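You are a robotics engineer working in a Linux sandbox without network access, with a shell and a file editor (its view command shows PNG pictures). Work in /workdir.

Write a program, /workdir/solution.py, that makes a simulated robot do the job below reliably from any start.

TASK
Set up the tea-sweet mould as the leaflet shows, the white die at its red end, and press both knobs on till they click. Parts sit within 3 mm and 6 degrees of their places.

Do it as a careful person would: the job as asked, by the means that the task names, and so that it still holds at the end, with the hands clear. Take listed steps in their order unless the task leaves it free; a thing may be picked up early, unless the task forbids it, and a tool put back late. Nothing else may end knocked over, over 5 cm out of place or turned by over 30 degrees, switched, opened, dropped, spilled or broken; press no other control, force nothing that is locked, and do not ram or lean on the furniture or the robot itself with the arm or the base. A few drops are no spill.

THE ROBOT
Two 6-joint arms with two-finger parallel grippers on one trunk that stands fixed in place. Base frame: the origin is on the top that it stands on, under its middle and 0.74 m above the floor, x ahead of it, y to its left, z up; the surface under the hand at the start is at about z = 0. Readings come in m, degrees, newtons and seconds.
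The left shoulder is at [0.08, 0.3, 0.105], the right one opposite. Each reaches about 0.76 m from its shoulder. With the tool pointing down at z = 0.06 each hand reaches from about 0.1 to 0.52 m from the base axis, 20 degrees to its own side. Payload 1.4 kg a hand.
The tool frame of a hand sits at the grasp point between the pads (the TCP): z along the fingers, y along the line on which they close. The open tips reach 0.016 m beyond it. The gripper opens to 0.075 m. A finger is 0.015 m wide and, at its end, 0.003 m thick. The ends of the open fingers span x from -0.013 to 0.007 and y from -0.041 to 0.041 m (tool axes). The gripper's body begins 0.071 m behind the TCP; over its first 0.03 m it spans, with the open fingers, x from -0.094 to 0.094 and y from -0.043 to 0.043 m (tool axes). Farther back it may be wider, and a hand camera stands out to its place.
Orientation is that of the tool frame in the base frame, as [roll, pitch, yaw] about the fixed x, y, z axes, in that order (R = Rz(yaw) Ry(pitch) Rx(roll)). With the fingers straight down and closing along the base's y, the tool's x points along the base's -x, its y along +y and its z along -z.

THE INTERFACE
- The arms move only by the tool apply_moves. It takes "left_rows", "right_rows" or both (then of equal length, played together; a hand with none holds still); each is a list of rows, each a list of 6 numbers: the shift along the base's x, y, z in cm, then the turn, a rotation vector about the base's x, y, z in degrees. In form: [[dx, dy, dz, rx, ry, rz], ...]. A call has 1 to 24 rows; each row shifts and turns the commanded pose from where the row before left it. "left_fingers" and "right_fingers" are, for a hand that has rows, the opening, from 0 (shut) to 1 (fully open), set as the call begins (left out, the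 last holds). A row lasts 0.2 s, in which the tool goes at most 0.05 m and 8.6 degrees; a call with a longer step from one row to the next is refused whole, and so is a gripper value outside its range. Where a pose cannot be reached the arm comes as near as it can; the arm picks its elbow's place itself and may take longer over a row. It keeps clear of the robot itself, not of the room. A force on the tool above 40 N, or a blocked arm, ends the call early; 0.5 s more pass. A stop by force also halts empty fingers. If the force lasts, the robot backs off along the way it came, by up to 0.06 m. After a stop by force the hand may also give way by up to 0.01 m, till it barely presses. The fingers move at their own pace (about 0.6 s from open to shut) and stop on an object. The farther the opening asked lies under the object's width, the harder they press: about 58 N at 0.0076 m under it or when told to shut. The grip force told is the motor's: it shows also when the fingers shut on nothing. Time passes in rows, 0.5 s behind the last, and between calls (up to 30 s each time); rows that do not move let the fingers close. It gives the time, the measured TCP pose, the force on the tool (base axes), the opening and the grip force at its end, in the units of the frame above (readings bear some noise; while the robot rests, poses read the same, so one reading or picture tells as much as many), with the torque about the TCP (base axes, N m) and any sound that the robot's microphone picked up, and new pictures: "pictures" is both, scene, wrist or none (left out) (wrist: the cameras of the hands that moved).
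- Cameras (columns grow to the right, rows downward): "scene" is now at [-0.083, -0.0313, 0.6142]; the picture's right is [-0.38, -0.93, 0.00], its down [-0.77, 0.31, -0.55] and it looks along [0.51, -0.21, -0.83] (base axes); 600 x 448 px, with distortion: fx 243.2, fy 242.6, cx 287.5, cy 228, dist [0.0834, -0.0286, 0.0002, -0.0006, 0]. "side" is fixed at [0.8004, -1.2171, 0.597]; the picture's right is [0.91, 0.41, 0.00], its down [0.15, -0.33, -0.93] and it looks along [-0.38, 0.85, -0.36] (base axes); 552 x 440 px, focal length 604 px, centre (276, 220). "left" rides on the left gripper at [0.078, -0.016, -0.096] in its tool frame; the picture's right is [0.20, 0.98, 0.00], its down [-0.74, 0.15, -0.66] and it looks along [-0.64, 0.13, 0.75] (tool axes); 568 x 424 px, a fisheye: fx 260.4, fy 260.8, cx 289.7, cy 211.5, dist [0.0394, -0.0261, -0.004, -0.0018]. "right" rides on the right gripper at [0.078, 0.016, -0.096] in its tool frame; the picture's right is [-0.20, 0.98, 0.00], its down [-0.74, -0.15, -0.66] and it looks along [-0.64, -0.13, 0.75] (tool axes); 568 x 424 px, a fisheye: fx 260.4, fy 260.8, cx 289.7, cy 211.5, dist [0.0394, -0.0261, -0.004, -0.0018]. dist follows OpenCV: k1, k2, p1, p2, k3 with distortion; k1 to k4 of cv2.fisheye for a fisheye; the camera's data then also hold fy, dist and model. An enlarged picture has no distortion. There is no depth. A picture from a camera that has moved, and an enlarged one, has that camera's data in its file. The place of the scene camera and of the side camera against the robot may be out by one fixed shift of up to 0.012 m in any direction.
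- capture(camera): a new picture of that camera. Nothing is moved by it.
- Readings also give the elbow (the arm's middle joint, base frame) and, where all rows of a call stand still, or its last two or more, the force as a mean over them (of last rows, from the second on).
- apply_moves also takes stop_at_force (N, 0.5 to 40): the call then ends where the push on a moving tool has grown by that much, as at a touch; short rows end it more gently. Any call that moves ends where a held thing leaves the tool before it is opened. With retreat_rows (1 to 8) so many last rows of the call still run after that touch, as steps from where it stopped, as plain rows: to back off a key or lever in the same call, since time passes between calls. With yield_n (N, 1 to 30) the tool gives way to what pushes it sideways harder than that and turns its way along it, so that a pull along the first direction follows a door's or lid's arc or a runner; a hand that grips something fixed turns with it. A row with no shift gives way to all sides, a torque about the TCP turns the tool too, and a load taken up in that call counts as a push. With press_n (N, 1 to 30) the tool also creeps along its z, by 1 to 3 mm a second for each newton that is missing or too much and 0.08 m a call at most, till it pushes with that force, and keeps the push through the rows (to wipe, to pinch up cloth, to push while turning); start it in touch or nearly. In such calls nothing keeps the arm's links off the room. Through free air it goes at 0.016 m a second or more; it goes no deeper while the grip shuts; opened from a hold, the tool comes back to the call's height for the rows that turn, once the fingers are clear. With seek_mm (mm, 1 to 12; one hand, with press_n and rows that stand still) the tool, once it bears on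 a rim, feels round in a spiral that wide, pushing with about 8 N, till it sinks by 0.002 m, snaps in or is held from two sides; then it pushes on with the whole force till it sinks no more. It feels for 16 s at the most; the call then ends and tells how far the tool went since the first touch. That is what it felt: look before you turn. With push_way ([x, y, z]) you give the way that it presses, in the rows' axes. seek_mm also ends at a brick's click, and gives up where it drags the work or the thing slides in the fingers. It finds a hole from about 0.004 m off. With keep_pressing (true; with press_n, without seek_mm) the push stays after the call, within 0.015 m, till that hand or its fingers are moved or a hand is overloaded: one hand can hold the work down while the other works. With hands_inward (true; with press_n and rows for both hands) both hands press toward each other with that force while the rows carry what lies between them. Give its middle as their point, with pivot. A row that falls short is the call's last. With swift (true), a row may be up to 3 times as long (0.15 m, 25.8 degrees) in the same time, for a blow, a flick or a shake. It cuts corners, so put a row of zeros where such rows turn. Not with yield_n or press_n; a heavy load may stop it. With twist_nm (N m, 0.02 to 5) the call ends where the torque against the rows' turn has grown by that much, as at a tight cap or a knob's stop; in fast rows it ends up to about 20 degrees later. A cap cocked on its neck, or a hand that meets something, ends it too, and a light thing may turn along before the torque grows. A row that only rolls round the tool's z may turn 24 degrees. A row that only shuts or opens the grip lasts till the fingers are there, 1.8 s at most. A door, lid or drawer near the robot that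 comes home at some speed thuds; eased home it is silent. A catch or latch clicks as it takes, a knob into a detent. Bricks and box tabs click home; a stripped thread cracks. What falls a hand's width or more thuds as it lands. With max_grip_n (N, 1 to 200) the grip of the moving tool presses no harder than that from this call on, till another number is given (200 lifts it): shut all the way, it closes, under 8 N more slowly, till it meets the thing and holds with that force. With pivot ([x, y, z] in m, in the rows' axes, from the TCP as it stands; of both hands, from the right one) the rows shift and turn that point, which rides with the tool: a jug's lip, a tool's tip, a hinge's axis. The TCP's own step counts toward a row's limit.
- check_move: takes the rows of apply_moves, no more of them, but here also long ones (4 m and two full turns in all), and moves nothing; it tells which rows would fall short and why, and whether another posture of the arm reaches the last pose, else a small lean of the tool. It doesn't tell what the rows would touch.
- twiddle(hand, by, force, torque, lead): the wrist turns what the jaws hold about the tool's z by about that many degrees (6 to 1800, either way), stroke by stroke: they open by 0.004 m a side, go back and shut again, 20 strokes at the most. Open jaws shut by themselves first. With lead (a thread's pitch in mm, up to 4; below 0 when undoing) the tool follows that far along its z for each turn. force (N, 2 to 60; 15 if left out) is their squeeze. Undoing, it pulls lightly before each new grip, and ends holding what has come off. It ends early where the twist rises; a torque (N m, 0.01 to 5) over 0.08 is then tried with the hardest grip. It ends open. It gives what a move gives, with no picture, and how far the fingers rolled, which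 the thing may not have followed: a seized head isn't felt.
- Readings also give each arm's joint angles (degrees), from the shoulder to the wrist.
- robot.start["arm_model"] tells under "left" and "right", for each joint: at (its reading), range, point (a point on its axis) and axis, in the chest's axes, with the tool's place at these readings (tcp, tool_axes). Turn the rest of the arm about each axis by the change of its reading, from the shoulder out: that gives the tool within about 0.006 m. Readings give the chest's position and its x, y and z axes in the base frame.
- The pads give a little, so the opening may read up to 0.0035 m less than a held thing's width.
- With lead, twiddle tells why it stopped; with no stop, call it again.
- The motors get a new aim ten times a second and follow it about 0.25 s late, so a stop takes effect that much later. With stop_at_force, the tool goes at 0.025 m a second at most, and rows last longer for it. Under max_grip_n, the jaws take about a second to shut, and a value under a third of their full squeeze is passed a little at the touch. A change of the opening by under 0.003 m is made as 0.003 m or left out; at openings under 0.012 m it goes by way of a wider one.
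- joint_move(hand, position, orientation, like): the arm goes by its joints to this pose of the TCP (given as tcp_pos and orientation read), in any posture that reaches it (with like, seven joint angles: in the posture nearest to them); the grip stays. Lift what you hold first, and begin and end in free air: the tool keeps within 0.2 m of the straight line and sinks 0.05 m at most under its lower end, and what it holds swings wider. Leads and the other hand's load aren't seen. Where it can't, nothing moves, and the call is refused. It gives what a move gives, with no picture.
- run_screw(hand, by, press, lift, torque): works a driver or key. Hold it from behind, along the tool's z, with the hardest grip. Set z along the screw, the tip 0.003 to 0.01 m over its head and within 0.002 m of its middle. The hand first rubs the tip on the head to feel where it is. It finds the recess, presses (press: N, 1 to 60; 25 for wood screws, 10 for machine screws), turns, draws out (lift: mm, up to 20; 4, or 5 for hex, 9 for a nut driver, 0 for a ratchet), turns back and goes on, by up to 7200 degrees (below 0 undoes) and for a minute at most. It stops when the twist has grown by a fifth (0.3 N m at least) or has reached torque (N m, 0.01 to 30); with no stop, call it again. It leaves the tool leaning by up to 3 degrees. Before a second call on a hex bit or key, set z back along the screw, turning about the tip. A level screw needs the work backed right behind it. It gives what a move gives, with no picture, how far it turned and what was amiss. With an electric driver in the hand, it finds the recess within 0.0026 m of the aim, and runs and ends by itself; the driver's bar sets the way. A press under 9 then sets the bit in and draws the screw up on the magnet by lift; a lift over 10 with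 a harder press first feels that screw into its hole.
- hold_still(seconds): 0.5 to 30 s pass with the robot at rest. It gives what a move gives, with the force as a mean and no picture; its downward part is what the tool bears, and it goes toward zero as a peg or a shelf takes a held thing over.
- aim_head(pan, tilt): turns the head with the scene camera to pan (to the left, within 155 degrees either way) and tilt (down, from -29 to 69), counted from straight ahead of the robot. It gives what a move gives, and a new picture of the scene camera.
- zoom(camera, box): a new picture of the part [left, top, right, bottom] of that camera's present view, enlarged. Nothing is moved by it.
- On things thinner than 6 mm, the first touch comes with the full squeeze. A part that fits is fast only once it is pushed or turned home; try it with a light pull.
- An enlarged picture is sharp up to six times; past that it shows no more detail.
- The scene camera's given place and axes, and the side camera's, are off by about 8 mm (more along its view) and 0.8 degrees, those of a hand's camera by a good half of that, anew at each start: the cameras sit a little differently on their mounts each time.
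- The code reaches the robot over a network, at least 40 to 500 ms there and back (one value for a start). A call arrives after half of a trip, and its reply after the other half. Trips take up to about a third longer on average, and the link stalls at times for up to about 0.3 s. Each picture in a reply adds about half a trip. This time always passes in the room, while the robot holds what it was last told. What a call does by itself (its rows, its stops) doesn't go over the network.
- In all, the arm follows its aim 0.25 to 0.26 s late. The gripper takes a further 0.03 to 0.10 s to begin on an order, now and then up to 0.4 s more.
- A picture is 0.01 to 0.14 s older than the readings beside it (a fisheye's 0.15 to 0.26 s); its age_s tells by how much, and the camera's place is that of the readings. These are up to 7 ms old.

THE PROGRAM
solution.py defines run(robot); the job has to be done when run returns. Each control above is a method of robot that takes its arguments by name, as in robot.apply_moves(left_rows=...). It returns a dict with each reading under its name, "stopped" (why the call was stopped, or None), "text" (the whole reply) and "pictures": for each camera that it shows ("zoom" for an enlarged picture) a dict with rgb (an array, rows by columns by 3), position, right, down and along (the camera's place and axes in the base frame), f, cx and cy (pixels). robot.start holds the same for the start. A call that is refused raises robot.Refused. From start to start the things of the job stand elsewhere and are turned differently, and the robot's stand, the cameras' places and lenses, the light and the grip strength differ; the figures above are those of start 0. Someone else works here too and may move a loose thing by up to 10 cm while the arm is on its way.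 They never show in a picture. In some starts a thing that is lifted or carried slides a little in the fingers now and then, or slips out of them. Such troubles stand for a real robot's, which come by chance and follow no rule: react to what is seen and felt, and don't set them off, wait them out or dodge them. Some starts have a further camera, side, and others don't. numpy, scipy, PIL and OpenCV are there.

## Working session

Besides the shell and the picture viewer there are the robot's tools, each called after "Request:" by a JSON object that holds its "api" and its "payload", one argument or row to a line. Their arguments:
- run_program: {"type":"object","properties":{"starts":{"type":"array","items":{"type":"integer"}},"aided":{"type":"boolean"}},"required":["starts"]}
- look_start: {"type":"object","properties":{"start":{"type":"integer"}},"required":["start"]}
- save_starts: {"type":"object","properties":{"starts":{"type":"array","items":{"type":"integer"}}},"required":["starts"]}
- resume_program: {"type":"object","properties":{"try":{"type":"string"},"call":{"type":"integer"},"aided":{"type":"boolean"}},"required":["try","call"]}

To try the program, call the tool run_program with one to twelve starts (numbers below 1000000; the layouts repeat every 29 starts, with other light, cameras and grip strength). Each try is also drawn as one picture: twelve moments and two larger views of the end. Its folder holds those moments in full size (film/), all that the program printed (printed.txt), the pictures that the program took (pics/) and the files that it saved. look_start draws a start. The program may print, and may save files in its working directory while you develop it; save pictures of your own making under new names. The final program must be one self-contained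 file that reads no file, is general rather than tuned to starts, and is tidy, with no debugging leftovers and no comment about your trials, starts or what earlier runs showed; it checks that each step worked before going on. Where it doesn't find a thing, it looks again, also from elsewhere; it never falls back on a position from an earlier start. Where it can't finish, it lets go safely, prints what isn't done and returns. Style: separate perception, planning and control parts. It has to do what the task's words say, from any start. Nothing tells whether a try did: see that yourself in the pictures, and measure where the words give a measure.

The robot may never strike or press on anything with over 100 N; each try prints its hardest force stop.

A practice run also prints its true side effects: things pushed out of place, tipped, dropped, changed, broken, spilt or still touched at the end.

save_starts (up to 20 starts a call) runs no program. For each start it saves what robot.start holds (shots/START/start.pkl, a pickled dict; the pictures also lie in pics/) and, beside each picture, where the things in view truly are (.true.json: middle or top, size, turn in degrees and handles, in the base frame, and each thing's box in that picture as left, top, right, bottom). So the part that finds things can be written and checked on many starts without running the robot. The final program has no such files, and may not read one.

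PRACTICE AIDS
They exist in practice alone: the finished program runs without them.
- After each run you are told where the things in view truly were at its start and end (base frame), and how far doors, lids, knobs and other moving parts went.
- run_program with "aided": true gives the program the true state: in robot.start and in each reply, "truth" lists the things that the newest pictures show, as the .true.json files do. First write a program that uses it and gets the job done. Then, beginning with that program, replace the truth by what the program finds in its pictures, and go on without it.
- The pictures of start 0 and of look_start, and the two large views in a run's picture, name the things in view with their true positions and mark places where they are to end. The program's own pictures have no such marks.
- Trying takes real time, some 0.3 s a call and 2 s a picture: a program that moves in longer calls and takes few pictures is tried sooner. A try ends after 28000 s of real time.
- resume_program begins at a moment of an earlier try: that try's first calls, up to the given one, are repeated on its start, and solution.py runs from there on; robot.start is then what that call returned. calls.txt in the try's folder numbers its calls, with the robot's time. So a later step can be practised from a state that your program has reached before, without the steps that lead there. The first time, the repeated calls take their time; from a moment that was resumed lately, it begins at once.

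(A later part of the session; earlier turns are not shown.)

```bash
cd /workdir; cat src/g_arm.py; cat src/a_geometry.py; cat src/b_kinematics.py
```

```text
# =====================================================================================================
# Control
# =====================================================================================================

class Arm:
    """Moves one arm to true poses, and keeps its readings. A move that is stopped raises a Mishap."""

    ROWS = 24
    SHAKE = np.radians((0.8, 1.1, -1.0, 0.8, 0.9, 0.9))
    STIFFNESS = np.array((80, 80, 80, 10, 10, 10))      # N m per radian

    def __init__(self, robot, hand):
        self.robot, self.hand = robot, hand
        self.model = ArmModel(robot.start, hand)
        self.take(robot.start)
        self.command = self.model.read_pose(robot.start)
        self.adrift = True          # the robot's aim may differ from `command`
        self.bias = np.zeros(6)     # what the joints sag
        self.load = None
        self.snapped = False        # whether the load was heard to snap on, and not to pop off since

    def take(self, reply):
        self.reply = reply
        self.q = self.model.kinematics.inverse(self.model.read_pose(reply))
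        self.opening = reply[self.hand + "_gripper_width"]

    @property
    def tool(self):
        return self.model.tool(self.q)

    @property
    def held(self):
        return self.tool @ inv(self.load.hold)

    def grips(self, kind, askew=12 * MM):
        return -4.2 * MM < self.opening - kind.width < 1.8 * MM + askew and self.reply[self.hand + "_gripper_force"] > 10

    def accept(self, reply):
        self.take(reply)
        heard = str(reply.get("heard"))
        self.snapped = heard.rfind("snap") > heard.rfind("pop") or self.snapped and "pop" not in heard
        dbg_reply(self, reply) #DBG
        self.adrift |= "out of reach" in reply["text"]
        if reply["stopped"]:
            self.command, self.adrift = self.model.read_pose(reply), True
            raise Mishap(f"the {self.hand} arm was stopped: {reply['stopped']}")

    def call(self, rows, **options):
        self.accept(self.robot.apply_moves(**{self.hand + "_rows": np.asarray(rows, float).tolist()}, **options))

    def swing(self, q):
        """Lets the robot find its own way to a posture, in free air."""
        T = self.model.kinematics.forward(q)
        try:
            reply = self.robot.joint_move(hand=self.hand, position=T[:3, 3].tolist(), orientation=to_euler(T).tolist(),
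                                          like=np.degrees(np.insert(q, 2, 0)).tolist())
        except self.robot.Refused as refusal:
            raise Mishap(f"the {self.hand} arm cannot get there: {refusal}") from refusal
        self.command, self.adrift = T, False
        self.accept(reply)

    def play(self, postures):
        """Commands one posture per row; a step that is too long for a row gets several."""
        poses, rows = [self.command, *map(self.model.kinematics.forward, postures)], []
        for A, B in zip(poses, poses[1:]):
            shift, turn = (B - A)[:3, 3] * 100, np.degrees(rotvec(B @ inv(A)))
            count = int(max(np.linalg.norm(shift) / 4.5, np.linalg.norm(turn) / 8)) + 1
            rows += [np.r_[shift, turn] / count] * count
        self.command = poses[-1]
        for i in range(0, len(rows), self.ROWS):
            self.call(rows[i:i + self.ROWS])

    def follow(self, path, pace=0.028):
        """Goes along a path of postures, at most `pace` metres a row. It slows down at the end, as the arm would swing on."""
        path = np.array(between([self.model.kinematics.inverse(self.command), *(q + self.bias for q in path)], 3 * DEG))
        poses = [self.model.kinematics.forward(q) for q in path]
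        lengths = [max(gap(a, b), angle_between(a, b) * 0.25, 1e-9) for a, b in zip(poses, poses[1:])]
        run = np.r_[0, np.cumsum(lengths)]
        speeds = np.r_[0.5, np.ones(max(int(np.ceil(run[-1] / pace - 1.9)), 0)), 0.7, 0.45, 0.2, 0.05]
        marks = np.cumsum(speeds) / speeds.sum() * run[-1]
        self.play([*np.stack([np.interp(marks, run, joint) for joint in path.T], -1), path[-1], path[-1]])

    def straight(self, T, pace=0.012):
        """Goes to a true tool pose in a straight line."""
        start = self.tool
        turn, shift = rotvec(T @ inv(start)), T[:3, 3] - start[:3, 3]
        shares = np.linspace(0, 1, int(np.linalg.norm(shift) / 0.01) + 2)[1:]
        self.follow([self.model.nearest_joints(pose(rot(turn * s) @ start[:3, :3], start[:3, 3] + shift * s))
                     for s in shares], pace)

    def plumb(self, T, height, step=1.3 * MM, linger=4, shake=(0.8, 0.5)):
        """Goes along the vertical through the tool pose T to this height above it, and gives the height reached.

        The joints are shaken a little on the way, which frees them from their friction.
        """
        start = self.tool[2, 3] - T[2, 3]
        heights = np.r_[np.linspace(start, height, int(abs(height - start) / step) + 2)[1:], [height] * linger]
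        postures = [self.model.nearest_joints(shifted(T, UP * z)) + self.bias for z in heights]
        sizes = np.linspace(*shake, len(heights)) * (-1) ** np.arange(len(heights))
        self.play([q + self.SHAKE * size for q, size in zip(postures, sizes)] + postures[-1:] * 2)
        return self.tool[2, 3] - T[2, 3]

    def settle(self, T, tolerance, tries=2):
        """Comes to rest within `tolerance` of a true tool pose in free air, from above."""
        if self.adrift:
            self.swing(self.model.kinematics.inverse(self.command))
        goal, over = self.model.nearest_joints(T), shifted(T, UP * max(self.tool[2, 3] - T[2, 3], 0))
        if not alike(self.tool, over, 8 * MM, 3 * DEG):
            self.straight(over)
        for _ in range(tries):
            self.plumb(T, 0.0, 5 * MM, 15, (1.0, 0.2))
            dbg("settle", [], [], (self.tool[:3, 3] - T[:3, 3]) * 1000, np.degrees(self.q - goal), np.degrees(self.bias)) #DBG
            if not alike(self.tool, self.model.tool(goal), 12 * MM, 3 * DEG):
                self.bias, self.adrift = np.zeros(6), True
                raise Mishap(f"something holds the {self.hand} hand back")
            self.bias = np.clip(self.bias + 0.4 * (goal - self.q), -1.5 * DEG, 1.5 * DEG)
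            if gap(self.tool, T) < tolerance:
                break

    def relax(self):
        """Stops pushing on whatever the hand touches."""
        self.play([self.q + self.bias] * 2)

    def grip(self, opening):
        self.call(np.zeros((4, 6)), **{self.hand + "_fingers": float(np.clip(opening / MAX_OPENING, 0, 1))})

    def pushing(self, q, point, force):
        """The aim past the posture q with which the soft joints push this point of the tool down with this force."""
        heights = np.array([apply(self.model.tool(q + step), point)[2] for step in np.vstack([np.zeros(6), np.eye(6) * 1e-4])])
        return q + self.bias + (heights[0] - heights[1:]) / 1e-4 * force / self.STIFFNESS

    def press(self, point, force):
        """Pushes straight down at this point for a moment."""
        q, point = self.q, apply(inv(self.tool), point)
        shares = np.r_[np.linspace(0, 1, 9)[1:], np.ones(5), np.linspace(1, 0, 6)[1:], 0, 0]
        self.play([self.pushing(q, point, force * share) for share in shares[:13]]) #DBG
        dbg("press", [], [], force, self.reply[self.hand + "_contact_force"], self.reply.get("heard"), untwist(inv(self.model.tool(q)) @ self.tool) * S6); shares = shares[13:] #DBG
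        self.play([self.pushing(q, point, force * share) for share in shares])

    def stroke(self, T, point, shift, force):
        """Goes by this shift from the tool pose T, while it pushes this point of the tool down."""
        ramp, way = np.linspace(0, force, 7), np.linspace(0, 1, int(np.linalg.norm(shift) / (5 * MM)) + 2)
        stages = [(0, push) for push in ramp] + [(share, force) for share in way] + [(1, push) for push in ramp[::-1]]
        for part in (stages[:8], stages[8:18], stages[18:-7]): #DBG
            self.play([self.pushing(self.model.nearest_joints(shifted(T, shift * share)), point, push) for share, push in part]) #DBG
            self.robot.capture(camera=self.hand); dbg("stroke", [], [], apply(self.tool, point) * 1000, apply(T, point) * 1000, self.reply[self.hand + "_contact_force"], [t["centre"] for t in self.reply.get("truth", []) if "stick" in t["name"]]) #DBG
        stages = stages[-7:] #DBG
        self.play([self.pushing(self.model.nearest_joints(shifted(T, shift * share)), point, push) for share, push in stages])
import itertools
from contextlib import contextmanager
from dataclasses import dataclass, replace
from functools import cache

import cv2
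import numpy as np
from scipy.optimize import least_squares
from scipy.spatial import ConvexHull

# =====================================================================================================
# Geometry (metres and radians; a pose is a 4 x 4 matrix)
# =====================================================================================================

MM = 0.001
DEG = np.pi / 180
X, Y, UP = np.eye(3)


def unit(v):
    v = np.asarray(v, float)
    return v / np.maximum(np.linalg.norm(v, axis=-1, keepdims=True), 1e-12)


def rot(vector):
    return cv2.Rodrigues(np.asarray(vector, float))[0]


def rotvec(R):
    return cv2.Rodrigues(np.ascontiguousarray(R[:3, :3]))[0].ravel()


def pose(R=None, p=(0, 0, 0)):
    T = np.eye(4)
    if R is not None:
        T[:3, :3] = R
    T[:3, 3] = p
    return T


def flat_pose(x, y, z=0.0, yaw=0.0):
    return pose(rot(UP * yaw), (x, y, z))


def inv(T):
    return pose(T[:3, :3].T, -T[:3, :3].T @ T[:3, 3])


def apply(T, points):
    return np.asarray(points, float) @ T[:3, :3].T + T[:3, 3]


def twist(xi):
    """The pose for a shift xi[:3] and a rotation vector xi[3:]."""
    return pose(rot(xi[3:]), xi[:3])


def untwist(T):
    return np.r_[T[:3, 3], rotvec(T)]


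def shifted(T, shift):
    return pose(T[:3, :3], T[:3, 3] + shift)


def gap(A, B):
    """The distance between the origins of two poses."""
    return np.linalg.norm(A[:3, 3] - B[:3, 3])


def angle_between(A, B):
    return np.linalg.norm(rotvec(inv(A) @ B))


def alike(A, B, distance, angle):
    return gap(A, B) < distance and angle_between(A, B) < angle


def upright(T):
    return T[2, 2] > 0.5


def lying(T):
    return abs(T[2, 2]) < 0.5


def levelled(T):
    return flat_pose(T[0, 3], T[1, 3], 0, yaw_of(T))


def camera_pose(picture):
    return pose(rot(rotvec(np.array([picture["right"], picture["down"], picture["along"]]).T)), picture["position"])


def yaw_of(T):
    return np.arctan2(T[1, 0], T[0, 0])


def wrap(angle, period=2 * np.pi):
    return (angle + period / 2) % period - period / 2


def from_euler(degrees):
    roll, pitch, yaw = np.radians(degrees)
    return rot(UP * yaw) @ rot(Y * pitch) @ rot(X * roll)


def to_euler(R):
    return np.degrees([np.arctan2(R[2, 1], R[2, 2]), np.arcsin(np.clip(-R[2, 0], -1, 1)), yaw_of(R)])


LEAST_BEND = 16 * DEG       # of the elbow
STEADY_BEND = 34 * DEG      # with a straighter elbow, the hand is not quite where it is read to be


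class Kinematics:
    """One arm: a yaw joint, three parallel pitch joints, a sideways wrist joint and a roll joint."""

    JOINTS = [0, 1, 3, 4, 5, 6]

    def __init__(self, model, chest):
        self.at = np.radians(model["at"])[self.JOINTS]
        self.limits = np.radians(model["range"])[self.JOINTS]
        self.points = apply(chest, np.array(model["point"])[self.JOINTS])
        self.axes = unit(np.array(model["axis"])[self.JOINTS] @ chest[:3, :3].T)
        self.tool = chest @ pose(rot(rotvec(np.array(model["tool_axes"]).T)), model["tcp"])
        self.foot = self.points[0] * (1, 1, 0)
        self.out = unit(np.cross(self.axes[1], UP))
        # The wrist point is where the last two axes cross.
        wrist = self.points[5] + self.axes[5] * ((self.points[4] - self.points[5]) @ self.axes[5])
        self.wrist_in_tool = apply(inv(self.tool), wrist)
        chain = [self._in_plane(p - self.foot, self.out) for p in (*self.points[1:4], wrist)]
        self.shoulder = chain[0]
        self.links = np.diff(chain)
        self.straight = self.at[2] - np.angle(self.links[1] / self.links[0])
        self.limits[2, 0] = self.straight + 12 * DEG

    @staticmethod
    def _in_plane(v, out):
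        """A vector of the arm's plane as a complex number whose angle grows with the pitch joints."""
        return complex(v[2], v @ out)

    def forward(self, q):
        T = np.eye(4)
        for axis, point, turn in zip(self.axes, self.points, q - self.at):
            R = rot(axis * turn)
            T = T @ pose(R, point - R @ point)
        return T @ self.tool

    def inverse(self, T, bend=0.0):
        """The elbow-up joint angles for a tool pose, or for the nearest that leaves the elbow bent by `bend`."""
        wrist = apply(T, self.wrist_in_tool) - self.foot
        out = unit(wrist * (1, 1, 0))
        swing = np.arctan2(np.cross(self.out, out)[2], self.out @ out)
        R = rot(-UP * swing) @ T[:3, :3] @ self.tool[:3, :3].T
        pitch_axis, side_axis, roll_axis = self.axes[3:]
        roll_now = R @ roll_axis
        side = np.arcsin(np.clip(roll_now @ pitch_axis, -1, 1)) - np.arcsin(roll_axis @ pitch_axis)
        side *= np.sign(np.cross(side_axis, roll_axis) @ pitch_axis)
        pitch = np.angle(self._in_plane(roll_now, self.out) / self._in_plane(roll_axis, self.out))
        roll = rotvec(rot(-side_axis * side) @ rot(-pitch_axis * pitch) @ R) @ roll_axis
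        span = self._in_plane(wrist, out) - self.links[2] * np.exp(1j * pitch) - self.shoulder
        upper, fore = abs(self.links[:2])
        span *= min(1, abs(upper + fore * np.exp(1j * bend)) / abs(span))
        cosine = (abs(span) ** 2 + upper ** 2 - fore ** 2) / (2 * upper * abs(span))
        elbow = span / abs(span) * upper * np.exp(-1j * np.arccos(np.clip(cosine, -1, 1)))
        first, second = np.angle(elbow / self.links[0]), np.angle((span - elbow) / self.links[1])
        return wrap(self.at + (swing * self.axes[0][2], first, second - first, pitch - second, side, roll))

    def slack(self, q):
        """How far each joint is from its nearer limit."""
        return np.minimum(q - self.limits[:, 0], self.limits[:, 1] - q)


class ArmModel:
    """Where a hand and its camera truly are for given readings: each joint reads off by a fixed angle
    and droops under the arm's weight, and the arm and its camera sit a little off their given places."""

    def __init__(self, start, hand):
        self.hand = hand
        self.kinematics = Kinematics(start["arm_model"][hand], pose(np.array(start["chest axes"]).T, start["chest position"]))
        self.given_mount = inv(self.read_pose(start)) @ camera_pose(start["pictures"][hand])
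        self.offsets = np.zeros(6)
        self.mount_error = np.eye(4)
        self.stand = np.eye(4)

    def read_pose(self, reply):
        return pose(from_euler(reply[self.hand + "_orientation"]), reply[self.hand + "_tcp_pos"])

    @property
    def foot(self):
        return apply(self.stand, self.kinematics.foot) * (1, 1, 0)

    def errors(self, q):
        upper_arm, hand = np.sin(q[1]), np.sin(q[1:4].sum())
        return self.offsets + np.radians((0, 0.6 * upper_arm + 0.13 * hand, 0.13 * hand, 0.7 * hand, 0.7 * np.cos(q[4]), 0))

    def tool(self, q):
        return self.stand @ self.kinematics.forward(q + self.errors(q))

    def camera(self, q):
        return self.tool(q) @ self.given_mount @ self.mount_error

    def joints(self, T, bend=0.0):
        q = self.kinematics.inverse(inv(self.stand) @ T, bend)
        return q - self.errors(q - self.offsets)

    def nearest_joints(self, T, bend=LEAST_BEND):
        return np.clip(self.joints(T, bend), *(self.kinematics.limits + (DEG, -DEG)).T)

    def bend(self, q):
        return q[2] - self.kinematics.straight
```

```bash
cd /workdir; cat src/c_shapes.py
```

```text
class Box:
    def __init__(self, size, centre=(0, 0, 0)):
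        self.half, self.centre = np.array(size) * MM / 2, np.array(centre) * MM
        self.vertices = self.centre + self.half * list(itertools.product((-1, 1), repeat=3))

    def distance(self, points):
        d = abs(points - self.centre) - self.half
        return np.linalg.norm(np.maximum(d, 0), axis=-1) + np.minimum(d.max(-1), 0)


class Cylinder:
    """An upright turned body, from (radius, height) pairs. Distances are to the plain cylinder around it."""

    def __init__(self, *profile):
        radii, heights = np.array(profile).T * MM
        self.half, self.centre = np.array((radii.max(), np.ptp(heights) / 2)), UP * (heights.max() + heights.min()) / 2
        self.vertices = np.vstack([circle((0, 0, z), radius, 48)[0] for radius, z in profile])

    def distance(self, points):
        p = points - self.centre
        d = np.stack([np.hypot(p[..., 0], p[..., 1]), abs(p[..., 2])], -1) - self.half
        return np.linalg.norm(np.maximum(d, 0), axis=-1) + np.minimum(d.max(-1), 0)


class Hull:
    def __init__(self, vertices):
        self.vertices = np.array(vertices) * MM
        self.planes = ConvexHull(self.vertices).equations

    def distance(self, points):
        return (points @ self.planes[:, :3].T + self.planes[:, 3]).max(-1)


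def line(a, b, count):
    """Points and tangents of a straight edge that is given in mm."""
    a, b = np.array(a) * MM, np.array(b) * MM
    return a + (np.arange(count)[:, None] + 0.5) / count * (b - a), np.tile(unit(b - a), (count, 1))


def circle(centre, radius, count):
    """Points and tangents of a level rim that is given in mm."""
    a = (np.arange(count) + 0.5) / count * 2 * np.pi
    return (centre + radius * np.c_[np.cos(a), np.sin(a), 0 * a]) * MM, np.c_[-np.sin(a), np.cos(a), 0 * a]


def joined(edges):
    return tuple(map(np.vstack, zip(*edges)))


def outline(vertices, eye, count):
    """Points and tangents along the silhouette of a convex body, clockwise as the eye sees it."""
    rays = vertices - eye
    along = unit(unit(rays).mean(0))
    right = unit(np.cross(along, X if abs(along[0]) < 0.9 else Y))
    flat = rays @ np.c_[right, np.cross(along, right)] / np.maximum(rays @ along, 1e-3)[:, None]
    ring = cv2.convexHull((flat * 1000).astype(np.float32), returnPoints=False).ravel()
    corners = vertices[np.r_[ring, ring[0]]]
    run = np.r_[0, np.cumsum(np.linalg.norm(np.diff(unit(corners - eye), axis=0), axis=1))]
    at = (np.arange(count) + 0.5) / count * run[-1]
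    points = np.stack([np.interp(at, run, column) for column in corners.T], -1)
    return points, unit(np.diff(corners, axis=0)[np.searchsorted(run, at) - 1])


def skin(vertices, spacing):
    """Points that cover the surface of a convex body."""
    points = []
    for corners in vertices[ConvexHull(vertices).simplices]:
        n = int(np.ptp(corners, axis=0).max() / spacing * 2) + 1
        points.append(np.array([(i, j, n - i - j) for i in range(n + 1) for j in range(n + 1 - i)]) @ corners / n)
    points = np.vstack([vertices] + points)
    return points[np.unique(np.round(points / spacing), axis=0, return_index=True)[1]]


# =====================================================================================================
# The parts, as the leaflet shows them, and the hand (sizes in mm)
# =====================================================================================================

DIE_ORDER = ("white", "yellow", "green", "pink", "blue", "black")
SOCKETS = (-105, -63, -21, 21, 63, 105)
GROOVES = (-135, 135)
PEGS = (-160, 160)
MOULD_TOP, SOCKET_DEPTH, GROOVE_DEPTH, PEG_TOP = 28, 11, 6, 76
TRAY_FLOOR = 7 * MM
ON_SIDE, ON_HEAD = rot(X * np.pi / 2), rot(X * np.pi)


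class Kind:
    """A convex part with its origin in its middle. It may rest in any of the attitudes `rests`."""

    solid_colour = True

    def __init__(self, name, colour, solid, rests=(np.eye(3),)):
        self.name, self.colour, self.solid, self.rests = name, colour, solid, rests
        self.round = isinstance(solid, Cylinder)
        self.width = np.ptp(solid.vertices[:, 1])
        self.skin = skin(solid.vertices, max(7 * MM, self.width / 6))
        self.turns = [flat_pose(0, 0, 0, yaw) for yaw in np.radians(np.arange(0, 360, 15 if self.round else 180))]

    def depth(self, R):
        """How far the part reaches below its origin in this attitude."""
        return -(self.solid.vertices @ R[2, :3]).min()

    def at_rest(self, T):
        """The pose made square with the table."""
        if lying(T):
            return flat_pose(*T[:3, 3], np.arctan2(T[0, 2], -T[1, 2])) @ pose(ON_SIDE)
        if self.round:
            return pose(None if upright(T) else ON_HEAD, T[:3, 3])
        return flat_pose(*T[:3, 3], yaw_of(T))

    def attitudes(self, T):
        """Poses at the place of T in all the ways that the part may have come to rest."""
        place = flat_pose(*T[:3, 3], yaw_of(T))
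        return [place @ turn @ pose(rest) for rest in self.rests for turn in (self.turns[::2] if lying(rest) else self.turns[:1])]

    def edges(self, eye):
        return outline(self.solid.vertices, eye, 90)

    def probes(self, eye):
        """Points that show the part's colour, and points just beside it that do not."""
        points, tangents = outline(self.solid.vertices, eye, 28)
        outward = unit(np.cross(tangents, points - eye))
        return np.vstack([points - outward * 3 * MM, points[::2] * 0.4]), points + outward * 4 * MM


class Bar(Kind):
    """A glossy square bar. A face that is seen at a glancing angle only mirrors what lies around it."""

    def edges(self, eye):
        half, corners = self.solid.half, self.solid.vertices
        seen = (abs(eye) - half) / np.linalg.norm(eye) > 0.2
        return outline(corners[((corners * eye > 0) & seen).any(1) | ~seen.any()], eye, 90)


class Die(Kind):
    """A flower die. Its flower is on its upper face, which has a sharp rim."""

    FACE = 18.85

    def __init__(self, colour):
        solid = Cylinder((13, -self.FACE), (14, 1.4 - self.FACE), (14, self.FACE - 2.8), (12, self.FACE))
        super().__init__(colour + " die", colour, solid, (np.eye(3), ON_SIDE))

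    def edges(self, eye):
        points, tangents = circle((0, 0, self.FACE), 12, 44)
        near = (points[:, :2] @ unit(eye[:2]) > 2 * MM) & (eye[2] > (self.FACE + 8) * MM)
        return joined([super().edges(eye), (points[near], tangents[near])])


class Plank(Kind):
    """A long piece of wood that is known by its top face and the holes in it."""

    solid_colour = False

    def __init__(self, name, colour, solid, holes):
        super().__init__(name, colour, solid)
        self.holes = holes
        self.x, self.y = solid.half[:2] / MM
        self.bottom, self.top = solid.vertices[[0, -1], 2] / MM

    def long_edges(self, y):
        return [line((-self.x, y, self.top), (self.x, y, self.top), 56)]

    def edge_list(self, eye):
        x, y = self.x, self.y
        edges = [circle((at, 0, self.top), radius, int(12 + radius)) for at, radius in self.holes]
        for s in (-1, 1):
            edges += self.long_edges(s * y) + [line((s * x, -y, self.top), (s * x, y, self.top), 14)]
            if s * eye[1] > (y + 25) * MM:
                edges.append(line((-x, s * y, self.bottom), (x, s * y, self.bottom), 36))
            if s * eye[0] > (x + 25) * MM:
                edges.append(line((s * x, -y, self.bottom), (s * x, y, self.bottom), 10))
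        return edges

    def edges(self, eye):
        return joined(self.edge_list(eye))

    def probes(self, eye):
        x, y = self.x - 18, self.y - 6
        inside = [line((-x, s * y, self.top), (x, s * y, self.top), 16)[0] for s in (-1, 1)]
        points, tangents = outline(self.solid.vertices, eye, 48)
        return np.vstack(inside), points + unit(np.cross(tangents, points - eye)) * 7 * MM


class Mould(Plank):
    """The base. Its origin is on the table, and its red end is at -x."""

    def __init__(self):
        super().__init__("mould", "mould wood", Box((380.3, 79.8, 25.2), (0, 0, MOULD_TOP - 12.6)),
                         [(at, 14.36) for at in SOCKETS])

    def long_edges(self, y):
        spans = ((-self.x, -144, 8), (-126, 126, 40), (144, self.x, 8))
        return [line((a, y, self.top), (b, y, self.top), count) for a, b, count in spans]

    def edge_list(self, eye):
        across = [at + side for at in GROOVES for side in (-8.8, 8.8)] + [15.7 - self.x]
        return super().edge_list(eye) + [line((x, -self.y, self.top), (x, self.y, self.top), 14) for x in across]


class Leaflet(Kind):
    """The leaflet on its stand. Its origin is the middle of its lower edge, and it leans towards +y."""

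    FACE = np.array([(-210, 0, 1), (210, 0, 1), (210, 149, 264), (-210, 149, 264)])

    def __init__(self):
        super().__init__("leaflet", "white", Hull([*self.FACE, (-210, 193, 0), (210, 193, 0)]))

    def edges(self, eye):
        return outline(self.FACE * MM, eye, 120)

    def probes(self, eye):
        middle = self.FACE.mean(0) * MM
        rim = self.edges(eye)[0][::2] - middle
        return middle + np.vstack([rim * 0.92, rim[::3] * 0.5]), middle + rim * 1.08


class Mast(Kind):
    """The foot of the mast that bears the robot's head. It is known by the dark square block on it."""

    solid_colour = False
    POLE = Hull(np.vstack([circle((0, 0, 110), 32, 12)[0], circle((0, 0, 80), 32, 12)[0], circle((-160, 0, 550), 20, 12)[0]]) / MM)

    def __init__(self):
        super().__init__("mast", None, Cylinder((50, 0), (50, 80)))

    def edges(self, eye):
        return joined([line((34, -27, 80), (34, 27, 80), 20)] + [line((-27, y, 80), (27, y, 80), 20) for y in (-34, 34)])


MAST = Mast()
MOULD = Mould()
LEAFLET = Leaflet()
PEG = Kind("peg", "brass", Cylinder((6, MOULD_TOP), (6, PEG_TOP - 3), (4, PEG_TOP)))
BOARD = Plank("board", "light wood", Box((356, 54, 20)), [(at, 15.2) for at in SOCKETS] + [(at, 6.5) for at in PEGS])
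STICK = Bar("stick", "rosewood", Box((120, 16, 22)), (np.eye(3), ON_SIDE))
KNOB = Kind("knob", "rosewood", Cylinder((13, -13), (13, 8.5), (10.85, 11.3), (9.15, 13)), (np.eye(3), ON_SIDE))
DIES = [Die(colour) for colour in DIE_ORDER]


class Group:
    """Pieces, each a kind and its pose, as one shape. They hide each other, and `screens` hide them too."""

    solid_colour = False
    SIGHT = np.array([1.5, 3, 5, 8, 12, 17, 23, 30, 38, 47, 58, 70, 85]) * MM

    def __init__(self, pieces, screens=()):
        self.pieces, self.screens = pieces, screens
        self.known = []

    def edges(self, eye):
        for near, edges in self.known:
            if np.linalg.norm(near - eye) < 4 * MM:
                return edges
        self.known.append((eye, joined(self.free_edges(piece, eye) for piece in self.pieces)))
        return self.known[-1][1]

    def free_edges(self, piece, eye):
        kind, T = piece
        points, tangents = kind.edges(apply(inv(T), eye))
        points, tangents = apply(T, points), tangents @ T[:3, :3].T
        for other in (*self.pieces, *self.screens):
            if other is not piece:
                sight = points[:, None] + unit(eye - points)[:, None] * self.SIGHT[:, None]
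                free = (other[0].solid.distance(apply(inv(other[1]), sight)) > 0.4 * MM + 0.03 * self.SIGHT).all(1)
                points, tangents = points[free], tangents[free]
        return points, tangents


MAX_OPENING = 75 * MM


class Hand:
    """The gripper at a given opening, in the tool frame."""

    solid_colour = False
    PAD = 10 * MM       # how far beyond the tool's origin a part is gripped
    TIP = np.array([(7, 0, 16), (-5.5, 0, 16), (7, 2.6, 16), (-5.5, 2.6, 16),
                    (7, 0, -12), (7, 7, -12), (-29, 0, -12), (-29, 7, -12)]) * MM
    ROOT = np.array([(7, 0, -12), (7, 7, -12), (-29, 0, -12), (-29, 7, -12), (-54, 1, -39), (-54, 19, -39),
                     (7, 2, -52), (7, 25, -52), (-54, 2, -52), (-54, 25, -52)]) * MM
    SLIDE = Box((102, 28, 19), (-43, 14, -61.5)).vertices
    PALM = Box((102, 96, 26), (-43, 0, -76)).vertices
    MOTOR = Cylinder((32, -188), (32, -88)).vertices - X * 44.5 * MM
    CAMERA = Box((30, 56, 30), (91, 0, -108)).vertices
    BRACKET = Box((90, 40, 24), (35, 0, -116)).vertices
    RIDGES = (((6.1, 2.2, 14), (6.1, 6.3, -9)), ((6.3, 7.5, -14), (6.4, 15.8, -34)),
              ((-5.5, -0.6, 14), (-27.2, 0.1, -10)), ((-30.5, 0.4, -14), (-46.9, 1.6, -32)))
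    FINGER_SKIN = np.vstack([skin(TIP, 4 * MM), skin(ROOT, 7 * MM), skin(SLIDE, 16 * MM)])
    BODY_SKIN = np.vstack([skin(body, 16 * MM) for body in (PALM, MOTOR, CAMERA, BRACKET)])

    def __init__(self, opening):
        self.opening = opening

    def on_side(self, points, side):
        return (points + Y * self.opening / 2) * (1, side, 1)

    def bodies(self, sides=(-1, 1)):
        """The convex pieces that the hand's camera sees, with the fingers on these sides."""
        return ([self.on_side(piece, side) for piece in (self.TIP, self.ROOT) for side in sides]
                + [self.on_side(self.SLIDE, side) for side in (-1, 1)] + [self.PALM])

    def skin(self):
        return np.vstack([self.on_side(self.FINGER_SKIN, side) for side in (-1, 1)] + [self.BODY_SKIN])

    def edges(self, eye):
        points, tangents = joined(line(a, b, 11) for a, b in self.RIDGES)
        return np.vstack([self.on_side(points, side) for side in (-1, 1)]), np.vstack([tangents * (1, -1, 1), tangents])


@dataclass
class Step:
    kind: Kind
    seat: np.ndarray    # the part's final pose in the mould's frame
    entry: float        # how far above its seat it first meets its hole or peg
    title: str


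def leaflet_steps():
    def step(kind, along, bottom, entry, title, yaw=0.0):
        return Step(kind, flat_pose(along * MM, 0, bottom * MM + kind.depth(np.eye(3)), yaw), entry * MM, title)

    ends = ("red", "plain")
    board = MOULD_TOP - GROOVE_DEPTH + 22
    return ([step(STICK, at, MOULD_TOP - GROOVE_DEPTH, GROOVE_DEPTH, f"rest stick at the {end} end", np.pi / 2)
             for at, end in zip(GROOVES, ends)]
            + [step(die, at, MOULD_TOP - SOCKET_DEPTH, SOCKET_DEPTH, die.name) for die, at in zip(DIES, SOCKETS)]
            + [step(BOARD, 0, board, PEG_TOP - board, "six-hole board")]
            + [step(KNOB, at, board + 20, PEG_TOP - board - 20, f"knob at the {end} end") for at, end in zip(PEGS, ends)])


@dataclass(eq=False)
class Part:
    kind: Kind
    T: np.ndarray = None        # where it was last seen; None while it is in a hand or lost
    seat: np.ndarray = None     # its pose in the mould's frame, once it is there

    def bodies(self):
        return [] if self.T is None else [apply(self.T, self.kind.solid.vertices)]


@dataclass
class Load:
    part: Part
    hold: np.ndarray            # the tool's pose in the part's frame


class Mishap(Exception):
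    """Something did not go as planned."""


class World:
    """What is known of the table."""

    def __init__(self, steps):
        self.mould = self.leaflet = None
        self.mast = np.eye(4)
        self.parts = [Part(step.kind) for step in steps]

    def move_mould(self, T):
        self.mould = levelled(T)
        for part in self.parts:
            if part.seat is not None:
                part.T = self.mould @ part.seat

    def settle(self, part, seat):
        part.seat, part.T = seat, self.mould @ seat

    def fulfils(self, step):
        return any(gap(part.seat, step.seat) < 20 * MM for part in self.seated(step.kind))

    def assembly(self):
        """The mould with all that sits in it, in the mould's frame."""
        return Group([(MOULD, np.eye(4))] + [(PEG, flat_pose(at * MM, 0)) for at in PEGS]
                     + [(part.kind, part.seat) for part in self.parts if part.seat is not None])

    def floors(self):
        """The heights of the table, the mould and, once it is on, the board."""
        return [0.0, MOULD_TOP * MM] + [part.T[2, 3] + BOARD.top * MM for part in self.seated(BOARD)]

    def floor_at(self, points):
        x, y = abs(apply(inv(self.mould), points).T[:2] / MM)
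        level = sum((x < plank.x) & (y < plank.y) for plank in (MOULD, BOARD)[:len(self.floors()) - 1])
        return np.array(self.floors())[level]

    def seated(self, kind):
        return [part for part in self.parts if part.seat is not None and part.kind is kind]

    def loose(self, kind=None):
        return [part for part in self.parts if part.seat is None and kind in (None, part.kind)]
```

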